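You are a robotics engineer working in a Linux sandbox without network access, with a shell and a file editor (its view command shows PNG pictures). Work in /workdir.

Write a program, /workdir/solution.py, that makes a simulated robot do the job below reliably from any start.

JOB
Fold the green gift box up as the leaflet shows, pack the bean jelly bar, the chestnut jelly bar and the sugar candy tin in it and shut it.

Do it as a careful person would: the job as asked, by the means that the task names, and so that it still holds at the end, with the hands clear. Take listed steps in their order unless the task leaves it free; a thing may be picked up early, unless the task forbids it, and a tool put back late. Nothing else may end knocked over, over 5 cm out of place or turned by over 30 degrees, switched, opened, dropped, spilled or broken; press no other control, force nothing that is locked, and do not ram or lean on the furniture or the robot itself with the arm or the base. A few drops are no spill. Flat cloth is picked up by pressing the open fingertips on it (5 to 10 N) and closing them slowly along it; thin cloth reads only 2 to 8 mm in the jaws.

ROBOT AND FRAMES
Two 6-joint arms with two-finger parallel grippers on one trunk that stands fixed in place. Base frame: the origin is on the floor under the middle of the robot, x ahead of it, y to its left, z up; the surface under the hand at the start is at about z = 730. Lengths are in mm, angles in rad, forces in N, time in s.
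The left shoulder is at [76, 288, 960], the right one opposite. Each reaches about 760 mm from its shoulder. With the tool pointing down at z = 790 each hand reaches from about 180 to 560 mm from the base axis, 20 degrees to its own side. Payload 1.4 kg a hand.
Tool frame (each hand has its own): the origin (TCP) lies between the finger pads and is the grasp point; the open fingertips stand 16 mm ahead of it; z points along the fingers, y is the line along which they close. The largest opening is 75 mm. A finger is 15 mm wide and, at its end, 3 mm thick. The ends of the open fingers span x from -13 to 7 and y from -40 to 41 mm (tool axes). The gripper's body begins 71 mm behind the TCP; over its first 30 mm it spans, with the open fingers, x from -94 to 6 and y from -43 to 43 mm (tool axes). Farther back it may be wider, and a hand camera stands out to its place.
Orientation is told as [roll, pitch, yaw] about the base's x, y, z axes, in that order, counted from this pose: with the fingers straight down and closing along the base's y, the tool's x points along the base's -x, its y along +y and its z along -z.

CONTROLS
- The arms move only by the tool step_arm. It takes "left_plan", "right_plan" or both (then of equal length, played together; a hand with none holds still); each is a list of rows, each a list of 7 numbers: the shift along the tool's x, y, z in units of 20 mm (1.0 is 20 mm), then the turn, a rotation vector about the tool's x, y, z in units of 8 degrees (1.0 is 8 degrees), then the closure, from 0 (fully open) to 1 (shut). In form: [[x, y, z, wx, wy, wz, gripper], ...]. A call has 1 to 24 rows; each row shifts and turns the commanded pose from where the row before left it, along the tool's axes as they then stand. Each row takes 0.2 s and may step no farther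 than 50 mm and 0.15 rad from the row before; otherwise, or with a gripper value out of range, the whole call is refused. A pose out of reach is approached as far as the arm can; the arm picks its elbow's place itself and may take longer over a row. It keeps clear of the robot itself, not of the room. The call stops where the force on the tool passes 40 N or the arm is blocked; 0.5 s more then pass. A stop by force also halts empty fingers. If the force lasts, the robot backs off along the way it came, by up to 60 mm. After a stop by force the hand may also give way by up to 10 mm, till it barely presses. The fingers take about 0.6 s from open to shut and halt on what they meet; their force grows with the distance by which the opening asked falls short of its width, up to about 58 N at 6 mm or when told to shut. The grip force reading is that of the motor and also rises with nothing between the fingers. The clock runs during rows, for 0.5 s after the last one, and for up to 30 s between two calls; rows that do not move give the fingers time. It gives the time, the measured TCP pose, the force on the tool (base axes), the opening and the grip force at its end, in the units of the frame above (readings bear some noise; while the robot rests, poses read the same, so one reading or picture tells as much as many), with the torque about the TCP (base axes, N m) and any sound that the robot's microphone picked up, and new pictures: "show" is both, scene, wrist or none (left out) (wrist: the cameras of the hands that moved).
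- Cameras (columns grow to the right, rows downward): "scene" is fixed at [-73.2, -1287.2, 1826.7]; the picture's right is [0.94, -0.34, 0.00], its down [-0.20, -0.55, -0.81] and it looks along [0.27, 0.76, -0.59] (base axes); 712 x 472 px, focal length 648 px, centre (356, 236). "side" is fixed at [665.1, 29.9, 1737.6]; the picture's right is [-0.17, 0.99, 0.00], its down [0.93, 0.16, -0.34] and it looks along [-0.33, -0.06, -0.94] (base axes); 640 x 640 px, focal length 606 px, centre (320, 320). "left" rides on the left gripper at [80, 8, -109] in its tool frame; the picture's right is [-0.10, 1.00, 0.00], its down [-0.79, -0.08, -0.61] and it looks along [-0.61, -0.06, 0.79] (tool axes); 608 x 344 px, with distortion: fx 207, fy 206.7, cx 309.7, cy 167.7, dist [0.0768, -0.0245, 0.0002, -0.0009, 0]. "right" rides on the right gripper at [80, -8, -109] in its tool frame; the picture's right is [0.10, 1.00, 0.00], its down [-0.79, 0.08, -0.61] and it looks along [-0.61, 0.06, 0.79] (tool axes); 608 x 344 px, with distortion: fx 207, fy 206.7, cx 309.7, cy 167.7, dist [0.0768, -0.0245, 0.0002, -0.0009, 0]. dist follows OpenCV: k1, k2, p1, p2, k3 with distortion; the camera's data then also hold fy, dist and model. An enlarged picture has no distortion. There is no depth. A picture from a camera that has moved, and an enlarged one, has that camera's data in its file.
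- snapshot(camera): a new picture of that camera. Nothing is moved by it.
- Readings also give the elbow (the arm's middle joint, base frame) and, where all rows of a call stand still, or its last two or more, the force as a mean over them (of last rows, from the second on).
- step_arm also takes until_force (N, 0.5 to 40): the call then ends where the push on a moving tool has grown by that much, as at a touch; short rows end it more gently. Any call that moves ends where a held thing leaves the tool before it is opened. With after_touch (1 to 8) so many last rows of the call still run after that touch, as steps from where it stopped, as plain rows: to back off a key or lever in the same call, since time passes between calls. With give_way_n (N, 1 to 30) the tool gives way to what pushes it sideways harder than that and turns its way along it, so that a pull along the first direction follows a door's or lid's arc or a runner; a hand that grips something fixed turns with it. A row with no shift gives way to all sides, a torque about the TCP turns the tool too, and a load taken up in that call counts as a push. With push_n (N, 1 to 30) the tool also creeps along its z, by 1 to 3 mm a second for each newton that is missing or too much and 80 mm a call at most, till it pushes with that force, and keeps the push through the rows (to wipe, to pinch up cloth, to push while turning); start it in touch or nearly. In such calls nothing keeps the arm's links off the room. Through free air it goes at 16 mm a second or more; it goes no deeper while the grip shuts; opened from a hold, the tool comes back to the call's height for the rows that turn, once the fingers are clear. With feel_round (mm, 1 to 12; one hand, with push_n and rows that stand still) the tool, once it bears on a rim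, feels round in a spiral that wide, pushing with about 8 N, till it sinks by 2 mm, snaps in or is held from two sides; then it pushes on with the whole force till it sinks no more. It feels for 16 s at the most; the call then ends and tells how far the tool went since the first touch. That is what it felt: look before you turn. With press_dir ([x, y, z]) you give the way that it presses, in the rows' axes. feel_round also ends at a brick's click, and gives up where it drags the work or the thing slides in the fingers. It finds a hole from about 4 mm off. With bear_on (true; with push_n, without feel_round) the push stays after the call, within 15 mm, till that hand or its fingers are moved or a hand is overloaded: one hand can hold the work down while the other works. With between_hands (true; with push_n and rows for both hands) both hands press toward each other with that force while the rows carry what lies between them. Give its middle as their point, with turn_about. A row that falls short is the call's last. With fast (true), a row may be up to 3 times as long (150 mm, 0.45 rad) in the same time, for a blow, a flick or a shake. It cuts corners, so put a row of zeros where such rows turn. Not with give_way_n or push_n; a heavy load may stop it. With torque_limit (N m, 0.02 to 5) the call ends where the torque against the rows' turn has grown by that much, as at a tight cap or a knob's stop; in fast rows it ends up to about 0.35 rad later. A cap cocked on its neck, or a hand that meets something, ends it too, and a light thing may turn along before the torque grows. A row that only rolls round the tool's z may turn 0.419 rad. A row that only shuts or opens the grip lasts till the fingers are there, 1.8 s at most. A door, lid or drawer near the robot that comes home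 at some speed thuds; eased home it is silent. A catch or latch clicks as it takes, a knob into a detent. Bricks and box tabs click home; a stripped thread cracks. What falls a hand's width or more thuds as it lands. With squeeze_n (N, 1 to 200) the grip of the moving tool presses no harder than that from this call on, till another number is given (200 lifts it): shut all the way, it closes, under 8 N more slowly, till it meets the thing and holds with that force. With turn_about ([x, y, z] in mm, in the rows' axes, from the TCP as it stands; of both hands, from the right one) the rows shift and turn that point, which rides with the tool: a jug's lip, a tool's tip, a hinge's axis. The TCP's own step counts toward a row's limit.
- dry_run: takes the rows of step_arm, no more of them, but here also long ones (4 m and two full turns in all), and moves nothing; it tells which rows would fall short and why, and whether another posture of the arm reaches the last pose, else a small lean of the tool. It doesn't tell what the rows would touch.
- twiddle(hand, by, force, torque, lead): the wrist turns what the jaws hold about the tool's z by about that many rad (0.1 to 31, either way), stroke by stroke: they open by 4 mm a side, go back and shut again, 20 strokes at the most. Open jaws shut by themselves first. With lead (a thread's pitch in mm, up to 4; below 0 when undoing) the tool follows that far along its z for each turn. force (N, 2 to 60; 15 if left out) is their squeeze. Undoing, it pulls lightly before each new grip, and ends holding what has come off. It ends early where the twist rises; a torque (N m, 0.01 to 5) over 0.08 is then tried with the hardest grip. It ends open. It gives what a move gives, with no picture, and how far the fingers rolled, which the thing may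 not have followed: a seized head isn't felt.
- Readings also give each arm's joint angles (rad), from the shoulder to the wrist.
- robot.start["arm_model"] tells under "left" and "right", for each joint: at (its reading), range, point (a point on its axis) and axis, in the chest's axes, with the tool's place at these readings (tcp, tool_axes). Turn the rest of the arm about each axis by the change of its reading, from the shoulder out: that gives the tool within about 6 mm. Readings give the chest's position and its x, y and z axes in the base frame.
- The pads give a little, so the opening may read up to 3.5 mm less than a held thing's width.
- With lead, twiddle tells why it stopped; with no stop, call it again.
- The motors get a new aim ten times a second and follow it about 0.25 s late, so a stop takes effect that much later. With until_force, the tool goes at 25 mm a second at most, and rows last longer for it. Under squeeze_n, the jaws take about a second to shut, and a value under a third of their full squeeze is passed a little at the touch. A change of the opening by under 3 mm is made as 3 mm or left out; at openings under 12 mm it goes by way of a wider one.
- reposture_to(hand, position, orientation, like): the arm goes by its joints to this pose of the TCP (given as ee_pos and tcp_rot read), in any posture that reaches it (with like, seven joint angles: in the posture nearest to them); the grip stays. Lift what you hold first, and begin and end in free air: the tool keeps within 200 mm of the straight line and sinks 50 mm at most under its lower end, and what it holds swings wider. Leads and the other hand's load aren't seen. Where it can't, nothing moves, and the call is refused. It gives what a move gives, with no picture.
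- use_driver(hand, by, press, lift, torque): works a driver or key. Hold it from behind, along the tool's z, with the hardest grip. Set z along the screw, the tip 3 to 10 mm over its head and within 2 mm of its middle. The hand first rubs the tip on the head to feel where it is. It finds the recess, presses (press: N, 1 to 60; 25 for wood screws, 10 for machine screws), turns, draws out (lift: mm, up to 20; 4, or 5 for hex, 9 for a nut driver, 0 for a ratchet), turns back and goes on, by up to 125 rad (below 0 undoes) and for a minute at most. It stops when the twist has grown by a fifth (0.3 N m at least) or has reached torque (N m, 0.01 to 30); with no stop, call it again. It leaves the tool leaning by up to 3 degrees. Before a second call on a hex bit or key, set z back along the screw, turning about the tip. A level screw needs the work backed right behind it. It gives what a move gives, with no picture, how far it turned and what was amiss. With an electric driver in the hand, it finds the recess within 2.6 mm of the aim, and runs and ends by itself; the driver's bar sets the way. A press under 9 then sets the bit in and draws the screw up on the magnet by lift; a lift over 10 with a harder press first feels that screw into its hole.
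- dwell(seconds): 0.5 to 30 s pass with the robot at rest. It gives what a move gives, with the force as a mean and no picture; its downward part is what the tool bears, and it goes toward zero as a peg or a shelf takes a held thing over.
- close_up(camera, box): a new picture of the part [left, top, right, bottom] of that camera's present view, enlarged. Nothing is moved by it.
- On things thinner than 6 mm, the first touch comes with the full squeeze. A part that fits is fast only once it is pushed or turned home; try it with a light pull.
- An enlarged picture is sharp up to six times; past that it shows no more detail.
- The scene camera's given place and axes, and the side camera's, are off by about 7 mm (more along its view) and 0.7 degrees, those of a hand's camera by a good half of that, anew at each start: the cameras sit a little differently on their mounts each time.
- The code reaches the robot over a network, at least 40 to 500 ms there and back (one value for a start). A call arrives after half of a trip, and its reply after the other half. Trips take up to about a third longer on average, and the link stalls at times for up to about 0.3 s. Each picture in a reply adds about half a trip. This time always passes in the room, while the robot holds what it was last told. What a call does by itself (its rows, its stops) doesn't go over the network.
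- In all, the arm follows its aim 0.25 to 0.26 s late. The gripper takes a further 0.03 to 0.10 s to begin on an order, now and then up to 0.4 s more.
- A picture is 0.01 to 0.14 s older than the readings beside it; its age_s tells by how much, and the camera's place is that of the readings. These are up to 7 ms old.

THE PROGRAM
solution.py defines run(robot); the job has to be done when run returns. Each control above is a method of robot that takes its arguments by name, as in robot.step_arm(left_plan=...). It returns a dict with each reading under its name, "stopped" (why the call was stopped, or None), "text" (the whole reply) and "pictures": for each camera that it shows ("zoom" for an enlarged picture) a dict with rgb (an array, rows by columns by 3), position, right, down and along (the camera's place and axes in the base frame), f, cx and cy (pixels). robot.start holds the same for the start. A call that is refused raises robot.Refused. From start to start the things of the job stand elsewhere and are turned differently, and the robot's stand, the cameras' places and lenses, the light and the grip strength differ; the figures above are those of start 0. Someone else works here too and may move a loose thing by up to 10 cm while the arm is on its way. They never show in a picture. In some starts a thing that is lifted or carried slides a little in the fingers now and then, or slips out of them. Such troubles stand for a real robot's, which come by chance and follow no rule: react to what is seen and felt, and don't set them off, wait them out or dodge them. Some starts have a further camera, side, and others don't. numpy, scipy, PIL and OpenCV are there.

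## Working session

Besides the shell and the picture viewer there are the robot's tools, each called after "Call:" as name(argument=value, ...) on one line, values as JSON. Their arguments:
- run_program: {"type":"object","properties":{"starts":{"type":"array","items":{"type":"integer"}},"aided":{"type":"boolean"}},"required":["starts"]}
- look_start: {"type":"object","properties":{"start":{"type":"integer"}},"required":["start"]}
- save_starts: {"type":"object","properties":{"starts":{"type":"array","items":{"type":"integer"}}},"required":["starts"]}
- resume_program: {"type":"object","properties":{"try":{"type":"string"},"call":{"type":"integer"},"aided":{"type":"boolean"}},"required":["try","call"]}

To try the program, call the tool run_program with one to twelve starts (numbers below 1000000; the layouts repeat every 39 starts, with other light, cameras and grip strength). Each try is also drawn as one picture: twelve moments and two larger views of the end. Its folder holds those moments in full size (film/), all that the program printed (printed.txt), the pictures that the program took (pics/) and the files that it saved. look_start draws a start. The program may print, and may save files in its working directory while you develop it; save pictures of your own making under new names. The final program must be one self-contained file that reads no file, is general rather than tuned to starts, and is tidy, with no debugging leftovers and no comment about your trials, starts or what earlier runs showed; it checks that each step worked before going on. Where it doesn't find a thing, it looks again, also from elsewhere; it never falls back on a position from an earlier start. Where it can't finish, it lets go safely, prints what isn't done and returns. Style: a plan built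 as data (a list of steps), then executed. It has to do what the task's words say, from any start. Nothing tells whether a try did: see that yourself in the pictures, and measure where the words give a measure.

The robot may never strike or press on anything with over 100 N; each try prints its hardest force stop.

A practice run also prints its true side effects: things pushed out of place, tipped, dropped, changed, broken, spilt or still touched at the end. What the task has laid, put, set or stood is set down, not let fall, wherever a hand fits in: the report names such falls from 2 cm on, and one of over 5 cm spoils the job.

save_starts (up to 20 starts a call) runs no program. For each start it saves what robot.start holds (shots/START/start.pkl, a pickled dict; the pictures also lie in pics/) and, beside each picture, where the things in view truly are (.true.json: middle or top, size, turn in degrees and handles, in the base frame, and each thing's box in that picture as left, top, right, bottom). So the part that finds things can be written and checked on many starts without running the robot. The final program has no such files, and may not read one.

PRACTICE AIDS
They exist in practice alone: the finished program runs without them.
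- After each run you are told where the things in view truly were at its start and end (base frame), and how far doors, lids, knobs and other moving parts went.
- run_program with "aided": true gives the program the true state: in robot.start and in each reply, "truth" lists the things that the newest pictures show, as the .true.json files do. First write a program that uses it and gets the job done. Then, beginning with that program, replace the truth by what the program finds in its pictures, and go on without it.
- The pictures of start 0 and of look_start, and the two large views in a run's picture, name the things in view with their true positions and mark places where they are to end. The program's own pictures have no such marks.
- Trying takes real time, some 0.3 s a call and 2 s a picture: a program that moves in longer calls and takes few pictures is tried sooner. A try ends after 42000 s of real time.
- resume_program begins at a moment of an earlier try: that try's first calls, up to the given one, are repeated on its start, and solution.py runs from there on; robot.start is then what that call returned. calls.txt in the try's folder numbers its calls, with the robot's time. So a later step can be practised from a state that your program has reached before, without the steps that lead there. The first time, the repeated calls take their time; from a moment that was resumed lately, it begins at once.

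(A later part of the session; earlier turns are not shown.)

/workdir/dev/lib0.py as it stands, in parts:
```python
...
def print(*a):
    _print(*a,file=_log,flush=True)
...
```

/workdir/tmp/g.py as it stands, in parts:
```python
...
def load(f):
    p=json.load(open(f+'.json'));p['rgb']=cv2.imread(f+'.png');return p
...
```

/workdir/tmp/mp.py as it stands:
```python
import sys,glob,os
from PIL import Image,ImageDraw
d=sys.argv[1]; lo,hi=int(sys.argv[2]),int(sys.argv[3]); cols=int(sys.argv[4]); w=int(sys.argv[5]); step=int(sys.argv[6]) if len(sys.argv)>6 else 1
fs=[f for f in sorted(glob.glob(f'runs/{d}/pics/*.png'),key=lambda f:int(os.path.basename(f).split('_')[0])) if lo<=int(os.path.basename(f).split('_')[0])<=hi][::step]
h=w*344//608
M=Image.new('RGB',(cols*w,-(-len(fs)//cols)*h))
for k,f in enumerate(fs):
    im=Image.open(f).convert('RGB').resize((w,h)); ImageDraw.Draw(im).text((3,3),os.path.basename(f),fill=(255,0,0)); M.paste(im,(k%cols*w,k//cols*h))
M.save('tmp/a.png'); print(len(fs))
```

View /workdir/tmp/a.png

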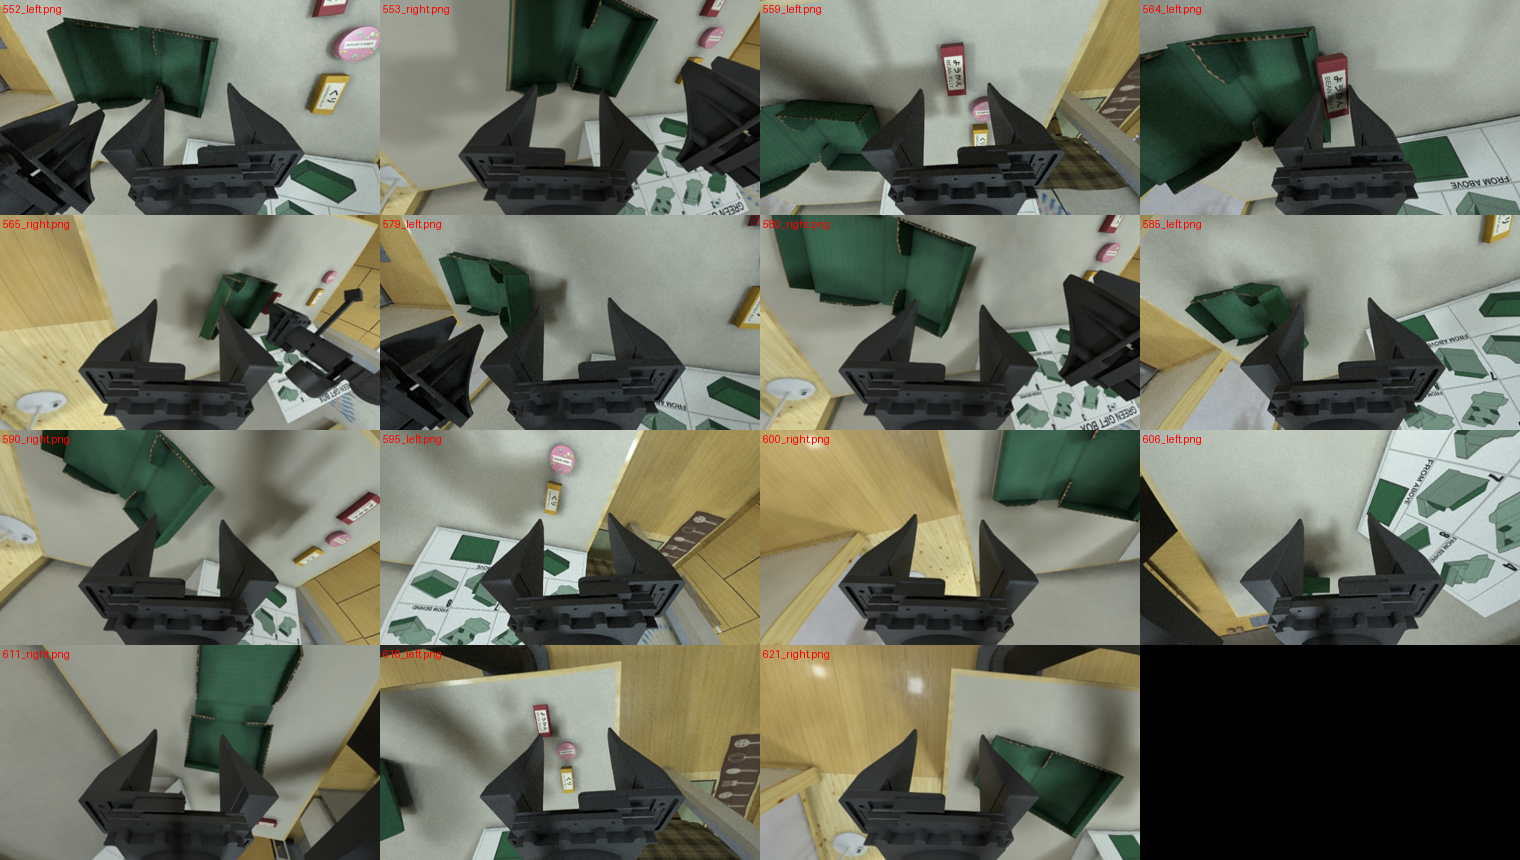

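```bash
cd /workdir && python3 tmp/mp.py 104_start33 552 580 2 760; for f in 552_left 559_left 564_left 565_right 579_left; do python3 -c "
import json;d=json.load(open('runs/104_start33/pics/$f.json'));print('$f',d['position'],d['along'])"; done; ls runs/104_start33/film
```

```text
7
552_left [337.0, 189.4, 1015.5] [0.4773, -0.2407, -0.8451]
559_left [216.2, 325.2, 918.5] [0.6169, -0.0349, -0.7863]
564_left [360.0, 84.2, 905.1] [0.6014, -0.1698, -0.7807]
565_right [274.5, -320.9, 1043.7] [0.5263, 0.3299, -0.7836]
579_left [336.9, 113.7, 1025.2] [0.4832, -0.2428, -0.8412]
00_0s.png
01_59s.png
02_111s.png
03_205s.png
04_328s.png
05_505s.png
06_745s.png
07_926s.png
08_1146s.png
09_1485s.png
10_1828s.png
11_2152s.png
```

View /workdir/tmp/a.png

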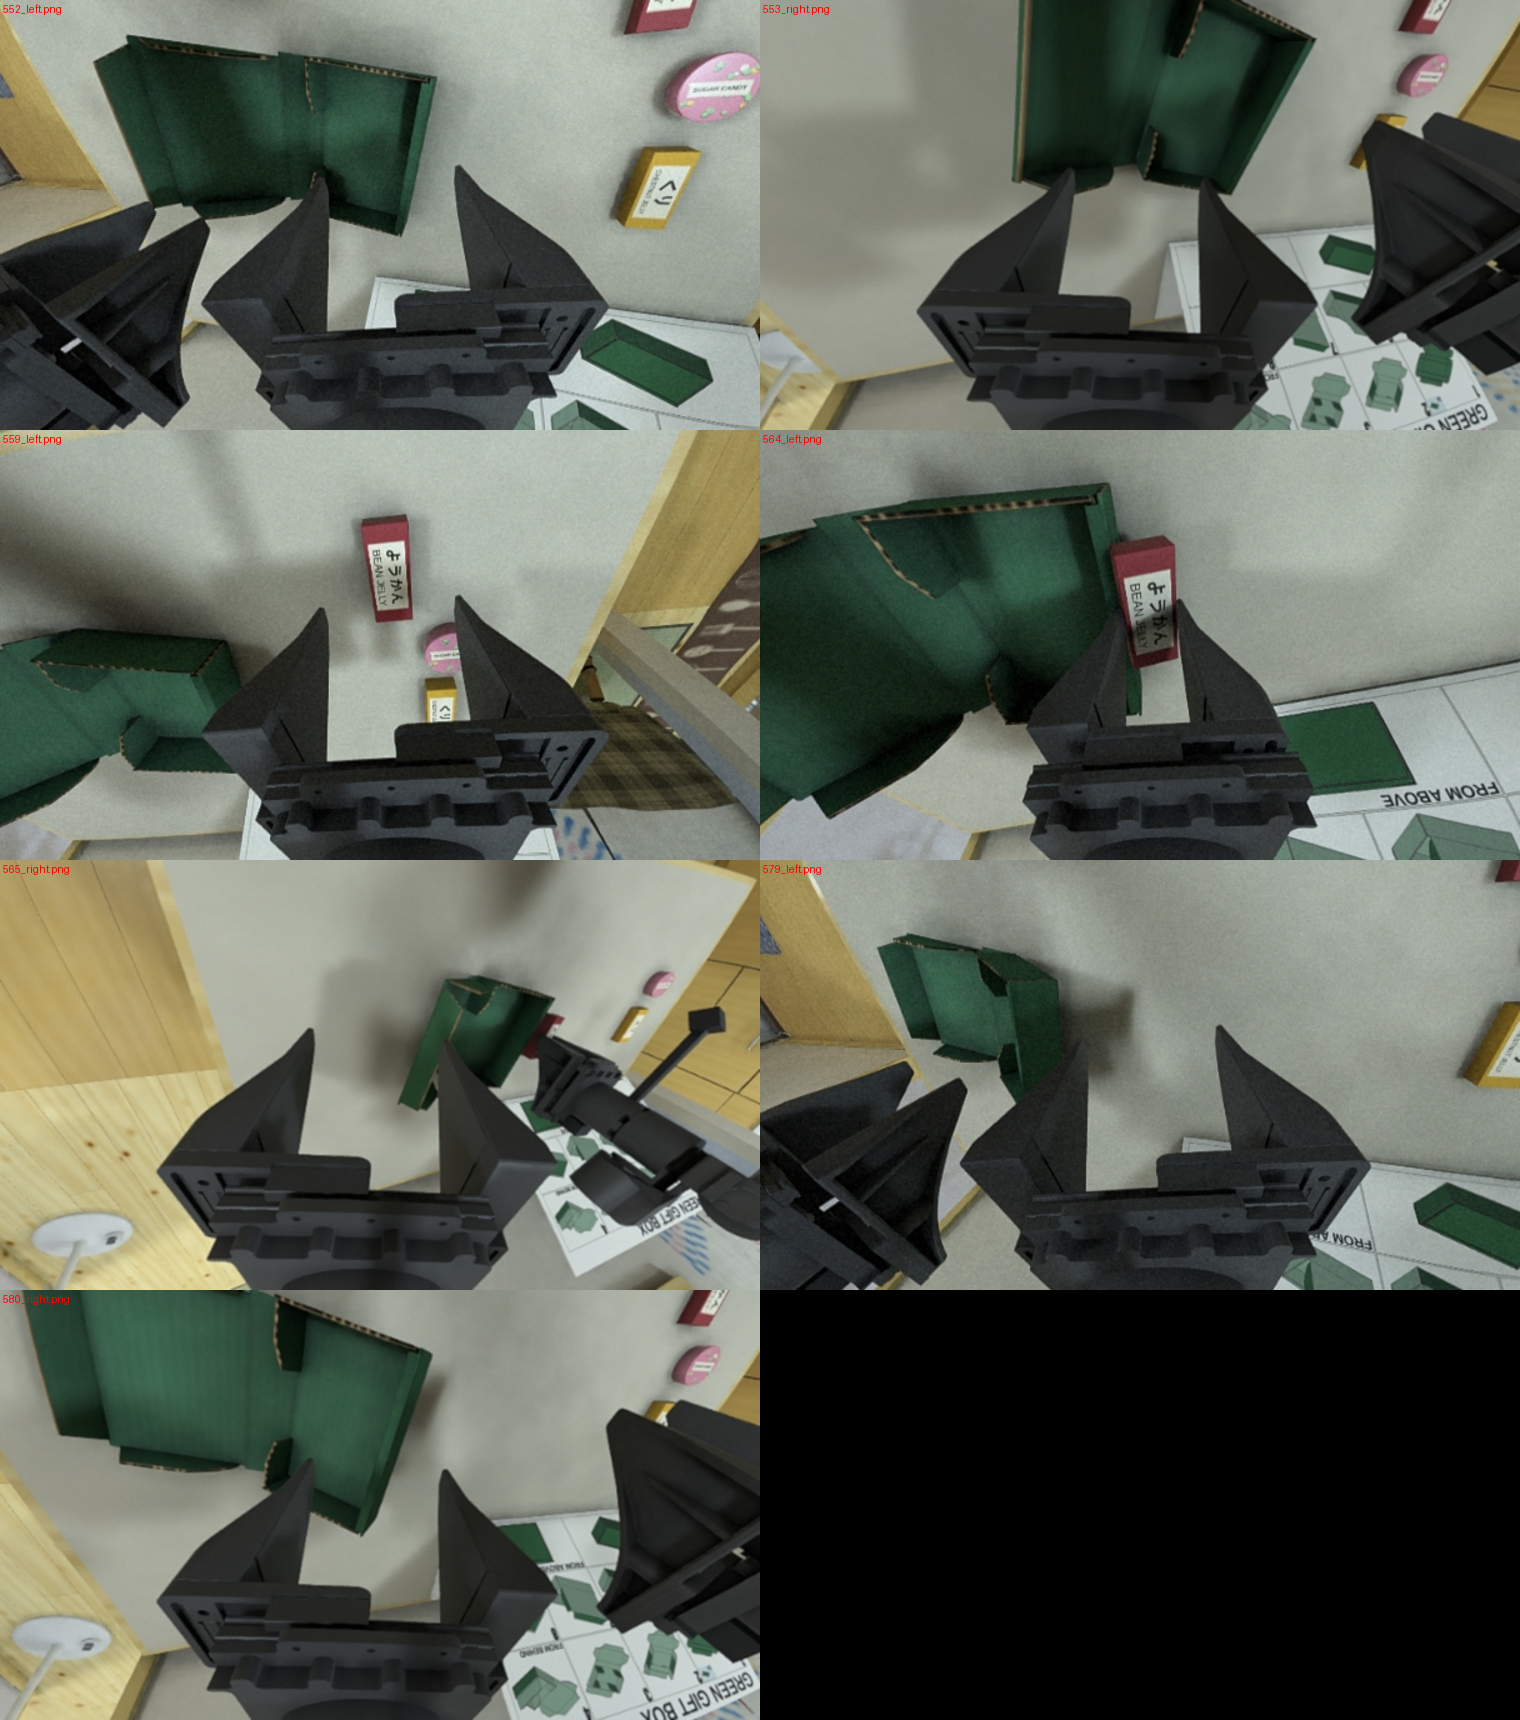

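```bash
cd /workdir && cat src/f_rig.py src/e_scene.py; cat > solution.py <<'E'
def run(robot):
    s = robot.start
    print({k: v for k, v in s.items() if k.startswith("left") and "joint" not in k})
    for cam in ("left", "right", "scene"):
        r = robot.snapshot(camera=cam)
        for t in r.get("truth", []):
            if any(w in str(t.get("name")) for w in ("bar", "tin")) or t.get("name") in ("green gift box", "green gift box lid", "green gift box back wall"):
                print(cam, {k: v for k, v in t.items() if k != "box"})
E
```

```text
# ---------------------------------------------------------------- moving and looking

class Halted(Exception):
    """A move was cut short."""


# A place for a point of the tool, with the tool's axes, the jaws' gap and the force to push with.
Aim = namedtuple("Aim", "place axes gap force point")


def aim(base, place, yaw=0.0, lean=(0, 0), gap=0.0, force=(0, 0, 0), finger=0):
    """An aim given in the frame base; lean tips the wrist toward its x and y, finger picks a pad by its side."""
    axes = turn(np.radians([-lean[1], lean[0], 0])) @ rz(yaw) @ DOWN
    return Aim(carry(base, place), base[:3, :3] @ axes, gap, base[:3, :3] @ vec(*force), TIP + (0, finger * gap / 2, 0))


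def tool_frame(target):
    return frame(target.place - target.axes @ target.point, target.axes)


def blend(a, b, t):
    mixed = Aim(*(x + (y - x) * t for x, y in zip(a, b)))
    angles = [Rotation.from_matrix(target.axes @ DOWN).as_euler("XYZ") for target in (a, b)]
    return mixed._replace(axes=Rotation.from_euler("XYZ", angles[0] + (angles[1] - angles[0]) * t).as_matrix() @ DOWN)


def raised(target, height):
    """The same aim without its push, at least that high over the table."""
    return target._replace(place=vec(*target.place[:2], max(target.place[2], TABLE + height)), force=np.zeros(3))


def lifted(target, height):
    return target._replace(place=target.place + height * UP)


def moved(motion, target):
    return target._replace(place=carry(motion, target.place), axes=motion[:3, :3] @ target.axes)


def through(target, place):
    """The same pose, with its force acting through another place."""
    return target._replace(place=place, point=target.point + (place - target.place) @ target.axes)


def row(step, gap):
    return np.r_[step[:3, 3] / 20, np.degrees(rotvec(step[:3, :3])) / 8, np.clip(1 - gap / JAWS, 0, 1)].tolist()


WORLD = frame((0, 0, TABLE))


class Rig:
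    """The robot, moved by where its hands truly are."""

    def __init__(self, robot):
        self.robot, self.reply = robot, robot.start
        self.arms = {hand: Arm(hand, robot.start) for hand in HANDS}
        self.aims = {hand: self.reached(hand) for hand in HANDS}
        self.clicks = 0

    def joints(self, hand):
        return backward(hand, read_frame(self.reply, hand))

    def tool(self, hand):
        return self.arms[hand].tool(self.joints(hand))

    def gap(self, hand):
        return float(np.clip(self.reply[hand + "_grip_width"], 0, JAWS))

    def reached(self, hand):
        T = self.tool(hand)
        return Aim(carry(T, TIP), T[:3, :3], self.gap(hand), np.zeros(3), TIP)

    def eased(self, hand, target):
        """The target, leaned as little as it takes to bring it within the arm's reach."""
        leans = [(0, 0)] + [(size * x, size * y) for size in range(5, 41, 5) for x, y in ((-1, 0), (0, 1), (0, -1), (1, 0))]
        options = (target._replace(axes=turn(np.radians([-y, x, 0])) @ target.axes) for x, y in leans)
        return next((option for option in options if self.room(hand, option) > 1), target)

    def room(self, hand, target):
        return self.arms[hand].room(tool_frame(target), target.force, target.point)

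    def motors(self, hand, target):
        return self.arms[hand].motors(tool_frame(target), target.force, target.point)

    def bulk(self, hand, target):
        """The room that an arm takes up at that aim, but for the fingertips."""
        T, points = tool_frame(target), hand_cloud(round(target.gap))
        return np.vstack([carry(T, points[points[:, 2] < -10]), arm_cloud(hand, T)])

    def clearance(self, paths):
        """How near the arms come to each other between the first and the last but one of these aims; less if the robot would halt."""
        tracks = {hand: [blend(a, b, t) for a, b in zip(path, path[1:-1]) for t in np.linspace(0.15, 0.85, 6)] for hand, path in paths.items()}
        nearest = 30
        for targets in zip(*tracks.values()):
            aims = {**self.aims, **dict(zip(tracks, targets))}
            left, right = (self.bulk(hand, aims[hand]) for hand in HANDS)
            nearest = min(nearest, cKDTree(left).query(right, distance_upper_bound=30)[0].min())
        return round(nearest) - 20 * self.collides(tracks)

    def postures(self, hand, place, force, obstacles):
        """The easy ways for the shut fingers to press on a place while the hand keeps clear of the obstacles, easiest first."""
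        tree = cKDTree(obstacles)

        def merit(yaw, lean):
            target = aim(frame(), place, yaw, lean, 0, force)
            target = target._replace(point=TIP - (6, 2, 0) * np.tanh(8 * target.axes[2]))  # the tips' lowest corner
            points = self.bulk(hand, target)
            clear = min(tree.query(points, distance_upper_bound=25)[0].min(), points[:, 2].min() - TABLE, 25)
            return min(clear - 10, 3 * self.room(hand, target)) + clear / 5 - np.hypot(*lean) / 8 - abs(yaw) / 40, target

        s = HANDS[hand]
        choices = product(s * np.arange(-90, 61, 30), product((-20, -10, 0, 10), s * np.arange(0, 41, 10)))
        options = sorted((merit(*choice) for choice in choices), key=lambda option: -option[0])
        return [target for score, target in options if score > options[0][0] - 18]

    def collides(self, paths):
        """Whether the robot would halt short of these aims to keep clear of itself."""
        plans = {}
        for hand, path in paths.items():
            poses = [self.arms[hand].command] + [forward(hand, self.motors(hand, target)) for target in path]
            plans[hand + "_plan"] = [row(inverse(a) @ b, JAWS) for a, b in zip(poses, poses[1:])]
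        try:
            return "would meet" in self.robot.dry_run(**plans)["text"]
        except self.robot.Refused:
            return False

    def row_count(self, hand, a, b, speed):
        swing = np.abs(backward(hand, tool_frame(b)) - backward(hand, tool_frame(a)))
        seconds = max(np.linalg.norm(b.place - a.place) / speed,
                      np.linalg.norm(rotvec(a.axes.T @ b.axes)) / 0.6, swing[5] / 0.6, swing[:3].max() / 0.7,
                      np.linalg.norm(b.force - a.force) / 15, abs(b.gap - a.gap) / (2 * speed))
        return max(1, int(np.ceil(seconds / 0.2)))

    def rows(self, hand, targets):
        """A row for each target, and the command that holds after each."""
        arm, rows, before = self.arms[hand], [], self.motors(hand, self.aims[hand])
        commands = [arm.command]
        for target in targets:
            q = self.motors(hand, target)
            arm.heading = np.clip(arm.heading + (q - before) / FRICTION, -1, 1)
            step = inverse(commands[-1]) @ forward(hand, q + FRICTION * arm.heading)
            step = frame(capped(step[:3, 3], 49), turn(capped(rotvec(step[:3, :3]), 0.148)))
            rows.append(row(step, target.gap))
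            commands.append(commands[-1] @ step)
            before = q
        return rows, commands[1:]

    def move(self, paths, speed=120.0, carrying=False, **options):
        """Take each hand through its aims, together; card that slides out of the jaws, one jolt or a near miss don't end the move."""
        tracks = {hand: [] for hand in paths}
        for stage in zip(*paths.values()):
            starts = [tracks[hand][-1] if tracks[hand] else self.aims[hand] for hand in paths]
            count = max(self.row_count(*leg, speed) for leg in zip(paths, starts, stage))
            for hand, a, b in zip(paths, starts, stage):
                tracks[hand] += [blend(a, b, (k + 1) / count) for k in range(count)]
        length, done, trouble = len(next(iter(tracks.values()))), 0, 0
        while done < length:
            count = int(np.ceil((length - done) / np.ceil((length - done) / 21)))
            passed, stop, shortfall = self.play({hand: track[done:done + count] for hand, track in tracks.items()}, options)
            trouble += shortfall / 5 + (0 if not stop else 1 if "held thing" in stop else 3 if "passed its limit" in stop else 9)
            if trouble > 5 or stop and carrying:
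                raise Halted(stop or "a pose was out of reach")
            done += min(passed, count - bool(stop))

    def play(self, tracks, options):
        """Send one call's worth of aims; returns how many were passed, why the call stopped and by how much it fell short."""
        targets, plans, commands = {}, {}, {}
        for hand, track in tracks.items():
            targets[hand] = aims = [blend(self.aims[hand], track[0], 0.35)] + track
            aims[-1:] = [blend(aims[-2], aims[-1], t) for t in (0.6, 0.9, 1)]
            plans[hand + "_plan"], commands[hand] = self.rows(hand, aims)
        try:
            self.reply = self.robot.step_arm(**plans, **options)
        except self.robot.Refused as refusal:
            self.reply = {**self.reply, "text": "", "stopped": str(refusal)}
        text, stop = self.reply["text"], self.reply["stopped"]
        self.clicks += "click" in text
        shortfall = sum(float(mm) + 100 * float(rad) for mm, rad in re.findall(r"short by ([\d.]+) mm and ([\d.]+) rad", text))
        last = min(map(int, re.findall(r"(?:stopped in|the arm can:) row (\d+)", text) + [len(aims)])) - 1
        for hand, arm in self.arms.items():
            if hand in tracks:
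                self.aims[hand], arm.command = targets[hand][last], commands[hand][last]
            if stop and (hand in tracks or f"{hand} hand" in stop):
                arm.command = read_frame(self.reply, hand)
            arm.adrift |= bool(stop or shortfall and hand in tracks)
        return last if stop else max(last, 1), stop, shortfall

    def anchor(self, hand):
        """In free air, make the robot's own command equal to the one that is kept here."""
        arm = self.arms[hand]
        if arm.adrift or np.linalg.norm((read_frame(self.reply, hand) - arm.command)[:3, 3]) > 6:
            angles = Rotation.from_matrix(arm.command[:3, :3] @ DOWN).as_euler("xyz")
            try:
                self.reply = self.robot.reposture_to(hand=hand, position=arm.command[:3, 3].tolist(),
                                                     orientation=angles.tolist(), like=self.reply[hand + "_joint angles"])
                arm.adrift = False
            except self.robot.Refused:
                pass

    def wait(self, seconds):
        self.reply = self.robot.dwell(seconds=seconds)
        self.clicks += "click" in self.reply["text"]

    def view(self, hand, margin=3):
        """A picture from that hand's camera, with the hands masked."""
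        arm = self.arms[hand]
        view = View(self.robot.snapshot(camera=hand)["pictures"][hand])
        view.hand, view.joints = hand, backward(hand, view.camera @ inverse(arm.read_mount))
        view.camera = arm.tool(view.joints) @ arm.mount()
        for other in HANDS:
            own = other == hand
            pieces = hand_pieces(self.gap(other)) + ([] if own else [corners((-20, 100), (-22, 22), (-150, -95))])
            for piece in pieces:
                view.hide(carry(arm.tool(view.joints) if own else self.tool(other), piece), margin if own else 2 * margin)
        if self.aims[hand].force.any():
            view.doubt = 3 * view.doubt
        return view


# ---------------------------------------------------------------- seeing the sweets, the table and the leaflet

SWEET_HEIGHT = 18.0
BAR = corners(np.linspace(-37, 37, 13), np.linspace(-15, 15, 5), (0, SWEET_HEIGHT))
TIN = np.vstack([corners((12, 23.5), [0], (0, SWEET_HEIGHT)) @ rz(angle) for angle in range(0, 360, 15)])
# A sweet looks the same when turned by its period; its berth is its place in the box, in the bench frame.
Sweet = namedtuple("Sweet", "shape width period tint levels berth")
SWEETS = {
    "bean jelly bar": Sweet(BAR, 30, 180, "red", (0.06, 0.14), (27, -23, CARD)),
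    "chestnut jelly bar": Sweet(BAR, 30, 180, "yellow", (0.14, 0.25, 0.38), (27, 16, CARD)),
    "sugar candy tin": Sweet(TIN, 47, 30, "pink", (0.03, 0.07), (-40, -4, CARD)),
}
COMPASS = np.array([rz(angle)[0, :2] for angle in range(0, 360, 10)])


def fit_outline(view, shape, outline):
    """The pose on the table in which a convex thing best fills that outline, and its misfit in mm."""
    extent = (outline @ COMPASS.T).max(0)
    ray = view.camera[:3, :3] @ view.rays((outline.min(0) + outline.max(0))[None] / 2)[0]
    depth = (TABLE + SWEET_HEIGHT / 2 - view.camera[2, 3]) / min(ray[2], -0.01)
    scale = depth / view.focal[0]
    if depth > 600 or not 35 < np.ptp(outline, axis=0).max() * scale < 170:
        return np.inf, None

    def residuals(x):
        return np.r_[((view.pixels(carry(on_table(*x[:3]), shape)) @ COMPASS.T).max(0) + x[3] - extent) * scale, 3 * x[3]]

    x, y, _ = view.camera[:3, 3] + depth * ray
    yaw = min(range(0, 180, 15), key=lambda yaw: np.abs(residuals((x, y, yaw, 0))).sum())
    fit = least_squares(residuals, (x, y, yaw, 0), max_nfev=10)
    return np.sqrt(np.mean(fit.fun ** 2)), on_table(*fit.x[:3])


def sight_sweet(view, sweet):
    """The misfit and pose of each blob that shows whole, lies on the mat or the card and has the sweet's colour and shape."""
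    found = []
    for threshold, label in product(sweet.levels, (5, 15)):  # a label so many pixels wide may part the colour
        mask = cv2.morphologyEx((view.tints[sweet.tint] > threshold).astype(np.uint8), cv2.MORPH_CLOSE, np.ones((label, label)))
        for contour in cv2.findContours(mask, cv2.RETR_EXTERNAL, cv2.CHAIN_APPROX_SIMPLE)[0]:
            hull = cv2.convexHull(contour)
            if cv2.contourArea(hull) < 120:
                continue
            outline = hull[:, 0].astype(float)
            around = outline[(outline @ COMPASS.T).argmax(0)] + 4 * COMPASS
            if sample(view.clear, around).min() > 0.99 and np.median(sample(view.tints["yellow"], around)) < 0.12:
                found.append(fit_outline(view, sweet.shape, outline))
    return [(misfit, pose) for misfit, pose in found if misfit < 2.2]


def find_sweet(views, sweet, ground):
    """The sweet's pose as the views show it best, or None; ground tells how high a thing lies at a place."""
    found = [(-misfit - np.linalg.norm(pose[:3, 3] - view.camera[:3, 3]) / 100, pose, view.camera[:3, 3] - pose[:3, 3])
             for view in views for misfit, pose in sight_sweet(view, sweet)]
    if found:
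        _, pose, to_camera = best(found)
        return frame(ground(pose[:3, 3]) * to_camera / to_camera[2]) @ pose


TABLE_WIDTH, RIM = 900.0, 8.0


def find_table(views):
    """The x of the table's front edge and the y of its right one: there the grey mat gives way to wood."""
    wood, seen = 0, 1e-3
    for view in views:
        telling = view.clear * (view.rgb[..., 0] > 40) * (view.green < 0.08)
        wood += from_above(view, telling * np.clip(view.tints["yellow"] / 0.1 - 1, -1, 1), 0)
        seen += from_above(view, telling, 0)

    def edge(places, profile):
        return places[5 + np.correlate(profile, [1] * 5 + [-1] * 5).argmax()] - CELL / 2 - RIM

    wood, xs, ys = wood / seen, MAP_X[:, 0], MAP_Y[0]
    front = edge(xs, wood[xs < 480][:, np.abs(ys - 100) < 300].sum(1))
    return front, edge(ys, wood[np.abs(xs - front - 200) < 180][:, ys < -100].sum(0))


SLOPE = vec(np.cos(np.radians(60)), 0, np.sin(np.radians(60)))


def on_leaflet(across, up):
    """A grid of points on the leaning leaflet, from the middle of its foot."""
    return np.array([s * SLOPE + (0, y, 0) for y in across for s in up])


LEAFLET = on_leaflet(range(-215, 216, 10), range(0, 311, 10))
DRAWINGS = np.vstack([on_leaflet((-135, -100, -65), (27, 50, 73)), on_leaflet((70, 105, 140), (48, 60)),
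                      on_leaflet((145, 170), [223]), on_leaflet((-160, -130), [150])])
MARGINS = np.vstack([on_leaflet((-160, -40, 35, 175), (30, 70)), on_leaflet((-135, -100, -65, 70, 140), [97]),
                     on_leaflet((145, 170), [262]), on_leaflet((-160, -130), [185])])


def find_leaflet(views, box):
    """The frame of the leaflet's foot, from the pattern of its dark green drawings; None if no view shows it."""
    for view in views:
        view.hide(blank_cloud(box, FLAT), 5)
    feet = corners(np.arange(380, 900, 8), np.arange(-400, 640, 12), [TABLE])
    marks, signs = np.vstack([DRAWINGS, MARGINS]), np.r_[np.ones(len(DRAWINGS)), np.full(len(MARGINS), -1.5)]
    options = []
    for yaw in range(-20, 21, 4):
        points = feet[:, None] + marks @ rz(yaw).T
        scores = sum(sample((view.green > 0.13) * view.clear, view.pixels(points)) @ signs for view in views)
        options.append((scores.max(), frame(feet[scores.argmax()], rz(yaw))))
    score, foot = max(options, key=lambda option: option[0])
    return foot if score > 14 else None


def leaflet_gap(foot, points):
    """How far these points keep from the leaflet's easel."""
    if foot is None:
        return np.inf
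    x, y, z = carry(inverse(foot), points).T
    return np.max([z * SLOPE[0] - x * SLOPE[2], np.abs(y) - 215, z - 275], 0).min()


def map_cells(points):
    cells = np.round((points[:, :2] - (MAP_X[0, 0], MAP_Y[0, 0])) / CELL).astype(int)
    return tuple(np.clip(cells, 0, np.subtract(MAP_X.shape, 1)).T)


def lift_needed(obstacles, points):
    """How far the points have to be raised to pass over the obstacles."""
    relief = np.full(MAP_X.shape, TABLE)
    np.maximum.at(relief, map_cells(obstacles), obstacles[:, 2])
    return (cv2.dilate(relief, np.ones((5, 5)))[map_cells(points)] - points[:, 2]).max()
```

Call:
resume_program(try="104_start33", call=507, aided=true)

```text
start 33: the program ran to its end; ended at 1139 s after 3 calls; force stops 0; side effects: sweets bean is still touched; picture: runs/105_start33/film.png
truly, at the start (base frame, mm): green gift box middle [436.0, -94.0, 731.0], turned -75.0 degrees; bean jelly bar middle [337.0, 227.0, 739.0], turned 60.0 degrees; green gift box inside top [438.0, -94.0, 733.0], turned -75.0 degrees; chestnut jelly bar middle [509.0, 180.0, 739.0], turned 23.0 degrees; sugar candy tin middle [288.0, -254.0, 739.0], turned 101.0 degrees; green gift box left side middle [411.0, 5.0, 731.0], turned to 0.0 degrees (shut 90.0, open 0.0); green gift box left front ear middle [332.0, -16.0, 731.0], turned to -0.0 degrees (shut 90.0, open 0.0); green gift box left back ear middle [487.0, 24.0, 731.0], turned to 0.0 degrees (shut 90.0, open 0.0); green gift box inner wall middle [313.0, -126.0, 731.0], turned to 0.0 degrees (shut 90.0, open 0.0); green gift box wall top middle [336.0, -120.0, 731.0], turned to -0.0 degrees (shut 90.0, open 0.0); green gift box front wall middle [359.0, -114.0, 731.0],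 turned to -0.0 degrees (shut 90.0, open 0.0); green gift box right front ear middle [383.0, -213.0, 731.0], turned to -0.0 degrees (shut 90.0, open 0.0); green gift box left lid wing middle [565.0, 34.0, 731.0], turned to 0.0 degrees (shut 90.0, open 0.0); green gift box right side middle [462.0, -193.0, 731.0], turned to 0.0 degrees (shut 90.0, open 0.0); green gift box back wall middle [514.0, -74.0, 731.0], turned to -0.0 degrees (shut 90.0, open 0.0); green gift box lid middle [586.0, -55.0, 731.0], turned to -0.0 degrees (shut 90.0, open 0.0)
truly, at the end (base frame, mm): green gift box middle [447.0, -13.0, 731.0], turned 168.0 degrees; bean jelly bar middle [441.0, 67.0, 778.0], turned -12.0 degrees; green gift box inside top [447.0, -14.0, 733.0], turned 168.0 degrees; chestnut jelly bar middle [461.0, 359.0, 739.0], turned 0.0 degrees; sugar candy tin middle [377.0, 367.0, 739.0], turned 91.0 degrees; green gift box wall top middle [459.0, 42.0, 773.0], turned to 89.2 degrees (shut 90.0, open 0.0); green gift box front wall middle [460.0, 45.0, 752.0], turned to 89.3 degrees (shut 90.0, open 0.0); green gift box inner wall middle [459.0, 38.0, 752.0], turned to 89.8 degrees (shut 90.0, open 0.0); green gift box right front ear middle [405.0, 54.0, 752.0], turned to 89.5 degrees (shut 90.0, open 0.0); green gift box left front ear middle [514.0, 30.0, 752.0], turned to 89.5 degrees (shut 90.0, open 0.0); green gift box right side middle [368.0, 5.0, 752.0], turned to 89.8 degrees (shut 90.0, open 0.0); green gift box left side middle [527.0, -30.0, 752.0], turned to 89.0 degrees (shut 90.0, open 0.0); green gift box right back ear middle [379.0, -54.0, 752.0], turned to 91.0 degrees (shut 90.0, open 0.0); green gift box lid flap middle [411.0, -181.0, 841.0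], turned to 61.2 degrees (shut 90.0, open 0.0); green gift box left back ear middle [493.0, -79.0, 752.0], turned to 91.0 degrees (shut 90.0, open 0.0); green gift box back wall middle [431.0, -86.0, 744.0], turned to 38.6 degrees (shut 90.0, open 0.0)
truly, parts that move: green gift box left side turns from 90 (shut) to 0 (open) degrees: 0 at the start, -0.1 to 141 on the way, 89 at the end; green gift box left front ear turns from 90 (shut) to 0 (open) degrees: -0 at the start, -14.1 to 149 on the way, 89.5 at the end; green gift box left back ear turns from 90 (shut) to 0 (open) degrees: 0 at the start, -14 to 155.1 on the way, 91 at the end; green gift box inner wall turns from 90 (shut) to 0 (open) degrees: 0 at the start, 0 to 108.6 on the way, 89.8 at the end; green gift box wall top turns from 90 (shut) to 0 (open) degrees: -0 at the start, -0 to 97.5 on the way, 89.2 at the end; green gift box front wall turns from 90 (shut) to 0 (open) degrees: -0 at the start, -0 to 90.6 on the way, 89.3 at the end; green gift box right front ear turns from 90 (shut) to 0 (open) degrees: -0 at the start, -25.2 to 147.5 on the way, 89.5 at the end; green gift box left lid wing turns from 90 (shut) to 0 (open) degrees: 0 at the start, 0 to 154.9 on the way, 92.1 at the end
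 7.3], 'left_moment': [-0.13, 0.01, 0.0], 'left_grip_width': 30.8, 'left_grip_force': 7.2, 'left_elbow': [268.2, 176.1, 1103.0]}
left {'name': 'green gift box', 'centre': [447.0, -13.0, 731.0], 'size': [163.0, 118.0, 3.0], 'yaw': 168.0, 'tilt': 0, 'foot_top_z': [730.0, 733.0]}
left {'name': 'bean jelly bar', 'centre': [441.0, 67.0, 778.0], 'size': [74.0, 30.0, 18.0], 'yaw': -12.0, 'tilt': 14, 'foot_top_z': [765.0, 790.0]}
left {'name': 'chestnut jelly bar', 'centre': [461.0, 359.0, 739.0], 'size': [74.0, 30.0, 18.0], 'yaw': 0.0, 'tilt': 0, 'foot_top_z': [730.0, 748.0]}
left {'name': 'sugar candy tin', 'centre': [377.0, 367.0, 739.0], 'size': [47.0, 47.0, 18.0], 'yaw': 91.0, 'tilt': 0, 'foot_top_z': [730.0, 748.0]}
left {'name': 'green gift box back wall', 'centre': [431.0, -86.0, 744.0], 'moves': 'turns', 'axis': [-0.98, 0.21, 0.0], 'pivot': [435.0, -70.0, 731.0], 'now': 38.6, 'shut_open': [90.0, 0.0]}
right {'name': 'green gift box', 'centre': [447.0, -13.0, 731.0], 'size': [163.0, 118.0, 3.0], 'yaw': 168.0, 'tilt': 0, 'foot_top_z': [730.0, 733.0]}
right {'name': 'bean jelly bar', 'centre': [441.0, 67.0, 778.0], 'size': [74.0, 30.0, 18.0], 'yaw': -12.0, 'tilt': 14, 'foot_top_z': [765.0, 790.0]}
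right {'name': 'chestnut jelly bar', 'centre': [461.0, 359.0, 739.0], 'size': [74.0, 30.0, 18.0], 'yaw': 0.0, 'tilt': 0, 'foot_top_z': [730.0, 748.0]}
right {'name': 'sugar candy tin', 'centre': [377.0, 367.0, 739.0], 'size': [47.0, 47.0, 18.0], 'yaw': 91.0, 'tilt': 0, 'foot_top_z': [730.0, 748.0]}
right {'name': 'green gift box back wall', 'centre': [431.0, -86.0, 744.0], 'moves': 'turns', 'axis': [-0.98, 0.21, 0.0], 'pivot': [435.0, -70.0, 731.0], 'now': 38.6, 'shut_open': [90.0, 0.0]}
scene {'name': 'green gift box', 'centre': [447.0, -13.0, 731.0], 'size': [163.0, 118.0, 3.0], 'yaw': 168.0, 'tilt': 0, 'foot_top_z': [730.0, 733.0]}
scene {'name': 'bean jelly bar', 'centre': [441.0, 67.0, 778.0], 'size': [74.0, 30.0, 18.0], 'yaw': -12.0, 'tilt': 14, 'foot_top_z': [765.0, 790.0]}
scene {'name': 'chestnut jelly bar', 'centre': [461.0, 359.0, 739.0], 'size': [74.0, 30.0, 18.0], 'yaw': 0.0, 'tilt': 0, 'foot_top_z': [730.0, 748.0]}
scene {'name': 'sugar candy tin', 'centre': [377.0, 367.0, 739.0], 'size': [47.0, 47.0, 18.0], 'yaw': 91.0, 'tilt': 0, 'foot_top_z': [730.0, 748.0]}
scene {'name': 'green gift box back wall', 'centre': [431.0, -86.0, 744.0], 'moves': 'turns', 'axis': [-0.98, 0.21, 0.0], 'pivot': [435.0, -70.0, 731.0], 'now': 38.6, 'shut_open': [90.0, 0.0]}
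```

```bash
cd /workdir && cp tmp/final_104.py solution.py; head -c 600 runs/105_start33/printed.txt; echo; cat dev/harness.py; cat dev/e1.py dev/e9.py; cat rs.sh mk.sh; ls -d runs/09[0-9]* | tr '\n' ' '
```

```text
{'left_ee_pos': [438.7, 62.1, 796.3], 'left_tcp_rot': [0.016, -0.019, -0.199], 'left_contact_force': [-4.0, 3.7, 7.3], 'left_moment': [-0.13, 0.01, 0.0], 'left_grip_width': 30.8, 'left_grip_force': 7.2, 'left_elbow': [268.2, 176.1, 1103.0]}
left {'name': 'green gift box', 'centre': [447.0, -13.0, 731.0], 'size': [163.0, 118.0, 3.0], 'yaw': 168.0, 'tilt': 0, 'foot_top_z': [730.0, 733.0]}
left {'name': 'bean jelly bar', 'centre': [441.0, 67.0, 778.0], 'size': [74.0, 30.0, 18.0], 'yaw': -12.0, 'tilt': 14, 'foot_top_z': [765.0, 790.0]}
left {'name': 'chestnut jelly bar', 'centre': [461.0, 359.0, 7


# ---- dev harness
import os, pickle, base64, time, traceback
np.set_printoptions(precision=1,suppress=True,linewidth=200)
_log=open('log.txt','w')
def log(*a): print(*a,file=_log,flush=True)
SHORT={'left side':'LS','right side':'RS','left front ear':'LFE','right front ear':'RFE','left back ear':'LBE','right back ear':'RBE','front wall':'FW','wall top':'WT','inner wall':'IW','back wall':'BW','lid':'LID','lid flap':'FLAP','left lid wing':'LW','right lid wing':'RW'}
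STD=('hardest','t:','stops so far','left_','right_','left joints','right joints','chest','truth','picture','Picture')
ZOOM=False;JOB=None;ZOOMS=()
class Spy:
    n=0;truth={};fresh={}
    def __init__(s,r): s._r=r;s.start=r.start;s.Refused=r.Refused
    def __getattr__(s,k):
        def f(**kw):
            try: r=getattr(s._r,k)(**kw)
            except s.Refused as e: log('   !! refused',k,str(e)[:200]);raise
            if k!='dry_run': Spy.n+=1
            if k=='dry_run':
                if 'would meet' in r['text']: log('   dry',re.findall(r'short: row ([\d, ]+)',r['text']))
            elif k not in('snapshot','close_up'):
                for l in r['text'].split('\n'):
                    if not l.startswith(STD): log('   !!',Spy.n,l[:200])
            for t in r.get('truth') or []: Spy.truth[t['name']]=t;Spy.fresh[t['name']]=Spy.n
            return r
        return f
def show(views,fit):
    ims=[]
    fr=panel_frames(fit.box,fit.folds)
    for v,c in zip(views,fit.cameras):
        im=cv2.resize(np.clip(v.rgb*1.25,0,255).astype(np.uint8),None,fx=2,fy=2,interpolation=cv2.INTER_CUBIC);e=match_edges(v,c,fr,3)
        for q,o in zip(v.project(e.point),e.found&(abs(e.offset)<1.2)): cv2.circle(im,tuple(np.round(q*2+.5).astype(int)),1,(255,255,0) if o else (255,0,0),-1)
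        cv2.putText(im,str(Spy.n),(210,30),0,1,(255,0,255),2);ims.append(im[:560,200:1016])
    cv2.imwrite(f'look_{Spy.n:03d}.jpg',np.hstack(ims)[...,::-1])
    tr=lambda n:Spy.truth['green gift box '+n]['now'] if Spy.fresh.get('green gift box '+n,-9)>=Spy.n-len(views) else None
    b=Spy.truth.get('green gift box')
    log(f'  look {Spy.n} {fit.hits.sum()}/{fit.misses.sum()}',fit.box[:2,3].round(),round(yaw_of(fit.box)),b and f"d{(fit.box[:2,3]-b['centre'][:2]).round()}{wrap(yaw_of(fit.box)-b['yaw']-90):.0f} t{b['tilt']}",' '.join(f"{SHORT[n]}{a:.0f}"+(f"({tr(n):.0f})" if tr(n) is not None and abs(tr(n)-a)>2.5 else '') for n,a in fit.folds.items() if abs(a)>2.5 or abs(tr(n) or 0)>2.5))
def pack_views(views): return [{**v.__dict__,'rgb':np.clip(v.rgb+.5,0,255).astype(np.uint8),'excess':0,'green':0,'tints':0,'clear':v.clear>.99} for v in views]
_track=track_blank
def track_blank(views,box,folds,guesses,firm):
    fit=_track(views,box,folds,guesses,firm);show(views,fit)
    import gzip;pickle.dump((box,pack_views(views),{n:t for n,t in Spy.truth.items()},folds,guesses),gzip.open(f'v_{Spy.n:03d}.pkl','wb',1))
    return fit
def where(job,h):
    r=job.rig;a=r.aims[h];I=inverse(job.box)
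    return f"{h[0]} at {carry(I,carry(r.tool(h),a.point)).round()} aim {carry(I,a.place).round()} f{(I[:3,:3]@a.force).round()} F{(I[:3,:3]@r.reply[h+'_contact_force']).round()} g{r.gap(h):.0f}"
_move=Workplace.move
def move(self,speed,options=None,**paths):
    _move(self,speed,options,**paths)
    if speed<160:
        log('      .',Spy.n,' | '.join(where(self,h) for h in paths))
        if ZOOM: zoom(self)
Workplace.move=move
_notice=Workplace.notice
def notice(self,views,nearby=None):
    old=dict(self.sweets);_notice(self,views,nearby)
    if len(views)==1 and not os.path.exists(f'look_{Spy.n:03d}.jpg'): cv2.imwrite(f'look_{Spy.n:03d}.jpg',np.clip(views[0].rgb[...,::-1],0,255).astype(np.uint8))
    for name,p in self.sweets.items():
        t=Spy.truth.get(name)
        if p is not old.get(name): log('  sweet',Spy.n,name[:5],p[:2,3].round(),round(yaw_of(p)),'bench',carry(inverse(self.bench),p[:3,3])[:2].round(),t and ((p[:2,3]-t['centre'][:2]).round(),round(wrap(yaw_of(p)-t['yaw'],180)),t['tilt'],t['centre'][2]))
        elif name==nearby: log('  sweet',Spy.n,name[:5],'UNSEEN')
Workplace.notice=notice
_init=Halted.__init__
def _halt(s,*a): _init(s,*a);log('   HALT',Spy.n,*a)
Halted.__init__=_halt
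_take=take
def take(job,step):
    global ZOOM
    log(f"> {step.title} @{Spy.n} t{job.rig.reply['t']:.0f}");ck(job);ZOOM=step.title.startswith(ZOOMS)
    _take(job,step)
    if step.title=='find the box' and job.box is not None:
        log('  table',job.front,job.right,'leaflet',job.leaflet is not None and (job.leaflet[:2,3],round(yaw_of(job.leaflet))),'box',job.box[:2,3].round(),round(yaw_of(job.box)),'stations',[p[:2,3] for p in job.stations],[p[:2,3].round() for p in job.sweets.values()])
def ck(job):
    rig=dict(job.rig.__dict__)
    rig['arms']={h:dict(a.__dict__) for h,a in rig['arms'].items()};rig['aims']={h:tuple(a) for h,a in rig['aims'].items()};rig['reply']={k:v for k,v in rig['reply'].items() if k not in('pictures','truth')};rig.pop('robot')
    pickle.dump((Spy.n,rig,{k:v for k,v in job.__dict__.items() if k!='rig'}),open(f'ck_{Spy.n:03d}.pkl','wb'))
def begin(robot):
    if not CK: job=Job(Spy(robot));job.stage=0;return job
    import zlib
    Spy.n,rig,d=pickle.loads(zlib.decompress(base64.b64decode(CK)))
    sp=Spy(robot);sp.start=dict(rig['reply'],pictures={h:dict(position=[0,0,0],right=[1,0,0],down=[0,1,0],along=[0,0,1]) for h in HANDS})
    job=Job(sp);job.__dict__.update(d)
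    for h,a in rig.pop('arms').items(): job.rig.arms[h].__dict__.update(a)
    rig['aims']={h:Aim(*a) for h,a in rig['aims'].items()};job.rig.__dict__.update(rig)
    if type(robot).__name__=='Mock': robot.attach(job)
    return job
def stages(job,last=99):
    try:
        for job.stage in range(job.stage,min(last+1,len(PLAN))):
            f=complete(job,PLAN[job.stage])
            if f: log('FAILED',f.title);print('FAILED',f.title);break
    except Exception: log(traceback.format_exc());print('CRASH')
    ck(job);log(f"END @{Spy.n} t{job.rig.reply['t']:.0f}")
    if job.box is not None: zoom(job)
_cams={}
def zoom(job,cam="scene",at=(0,0,30),half=220):
    if cam not in _cams: _cams[cam]=View(job.rig.robot.snapshot(camera=cam)['pictures'][cam])
    v=_cams[cam];P=carry(job.box,at);uv=v.pixels(P);k=half*v.focal[0]/carry(inverse(v.camera),P)[2];H,W=v.clear.shape
    r=job.rig.robot.close_up(camera=cam,box=[int(max(0,uv[0]-k)),int(max(0,uv[1]-k*.7)),int(min(W,uv[0]+k)),int(min(H,uv[1]+k*.7))])
    im=r['pictures']['zoom']['rgb'][...,::-1].copy();cv2.putText(im,str(Spy.n),(10,30),0,1,(255,0,255),2);cv2.imwrite(f'look_{Spy.n:03d}.jpg',im)
    b=Spy.truth.get('green gift box')
    log('  zoom',Spy.n,b and (b['centre'],b['yaw']+90,b['tilt']),' '.join(f"{SHORT[n[15:]]}{t['now']:.0f}" for n,t in Spy.truth.items() if abs(t.get('now',0))>1.5 and Spy.fresh[n]==Spy.n))
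ang=lambda n:Spy.truth['green gift box '+n]['now']
ZOOMS=('shut','press')
def run(robot):
    job=begin(robot);stages(job)
    job.rig.wait(20);zoom(job)
ZOOMS=('roll',)
def run(robot):
    job=begin(robot);rig=job.rig;rig.wait(0.5)
    for h,a in rig.arms.items(): a.command=read_frame(rig.reply,h);a.adrift=True;rig.anchor(h)
    rig.aims={h:rig.reached(h) for h in HANDS}
    take(job,PLAN[4][-2])
#!/bin/bash
# rs.sh DIR N [dev file]: build a resume at checkpoint N and print the call number to give
./mk.sh ${3:-dev/e1.py} runs/$1/ck_$(printf %03d $2).pkl 2>/dev/null
awk -v n=$2 '$4!="dry_run"{k++} k==n{print "resume call",$1,$4; exit}' runs/$1/calls.txt
#!/bin/bash
# mk.sh dev/xN.py [ck.pkl]
{ cat src/[a-y]_*.py dev/harness.py; python3 - "$2" <<'PY'
import sys,base64,zlib,pickle
f=sys.argv[1]
print('CK=',repr(base64.b64encode(zlib.compress(open(f,'rb').read())) if f else None))
if f: print('resume at',f.split('/')[1],pickle.load(open(f,'rb'))[0],file=sys.stderr)
PY
cat $1; } > solution.py; python3 -m py_compile solution.py
runs/090_start41 runs/091_start80 runs/091_start87 runs/091_start94 runs/091_start99 runs/092_start100 runs/092_start118 runs/092_start120 runs/092_start121 runs/092_start124 runs/092_start127 runs/092_start128 runs/092_start130 runs/093_start121 runs/094_start121 runs/095_start121 runs/096_start128 runs/097_start132 runs/097_start134 runs/097_start135 runs/097_start136 runs/097_start137 runs/097_start160 runs/097_start161 runs/097_start167 runs/098_start24 runs/098_start25 runs/098_start26 runs/098_start27 runs/098_start28 runs/099_start27 
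```

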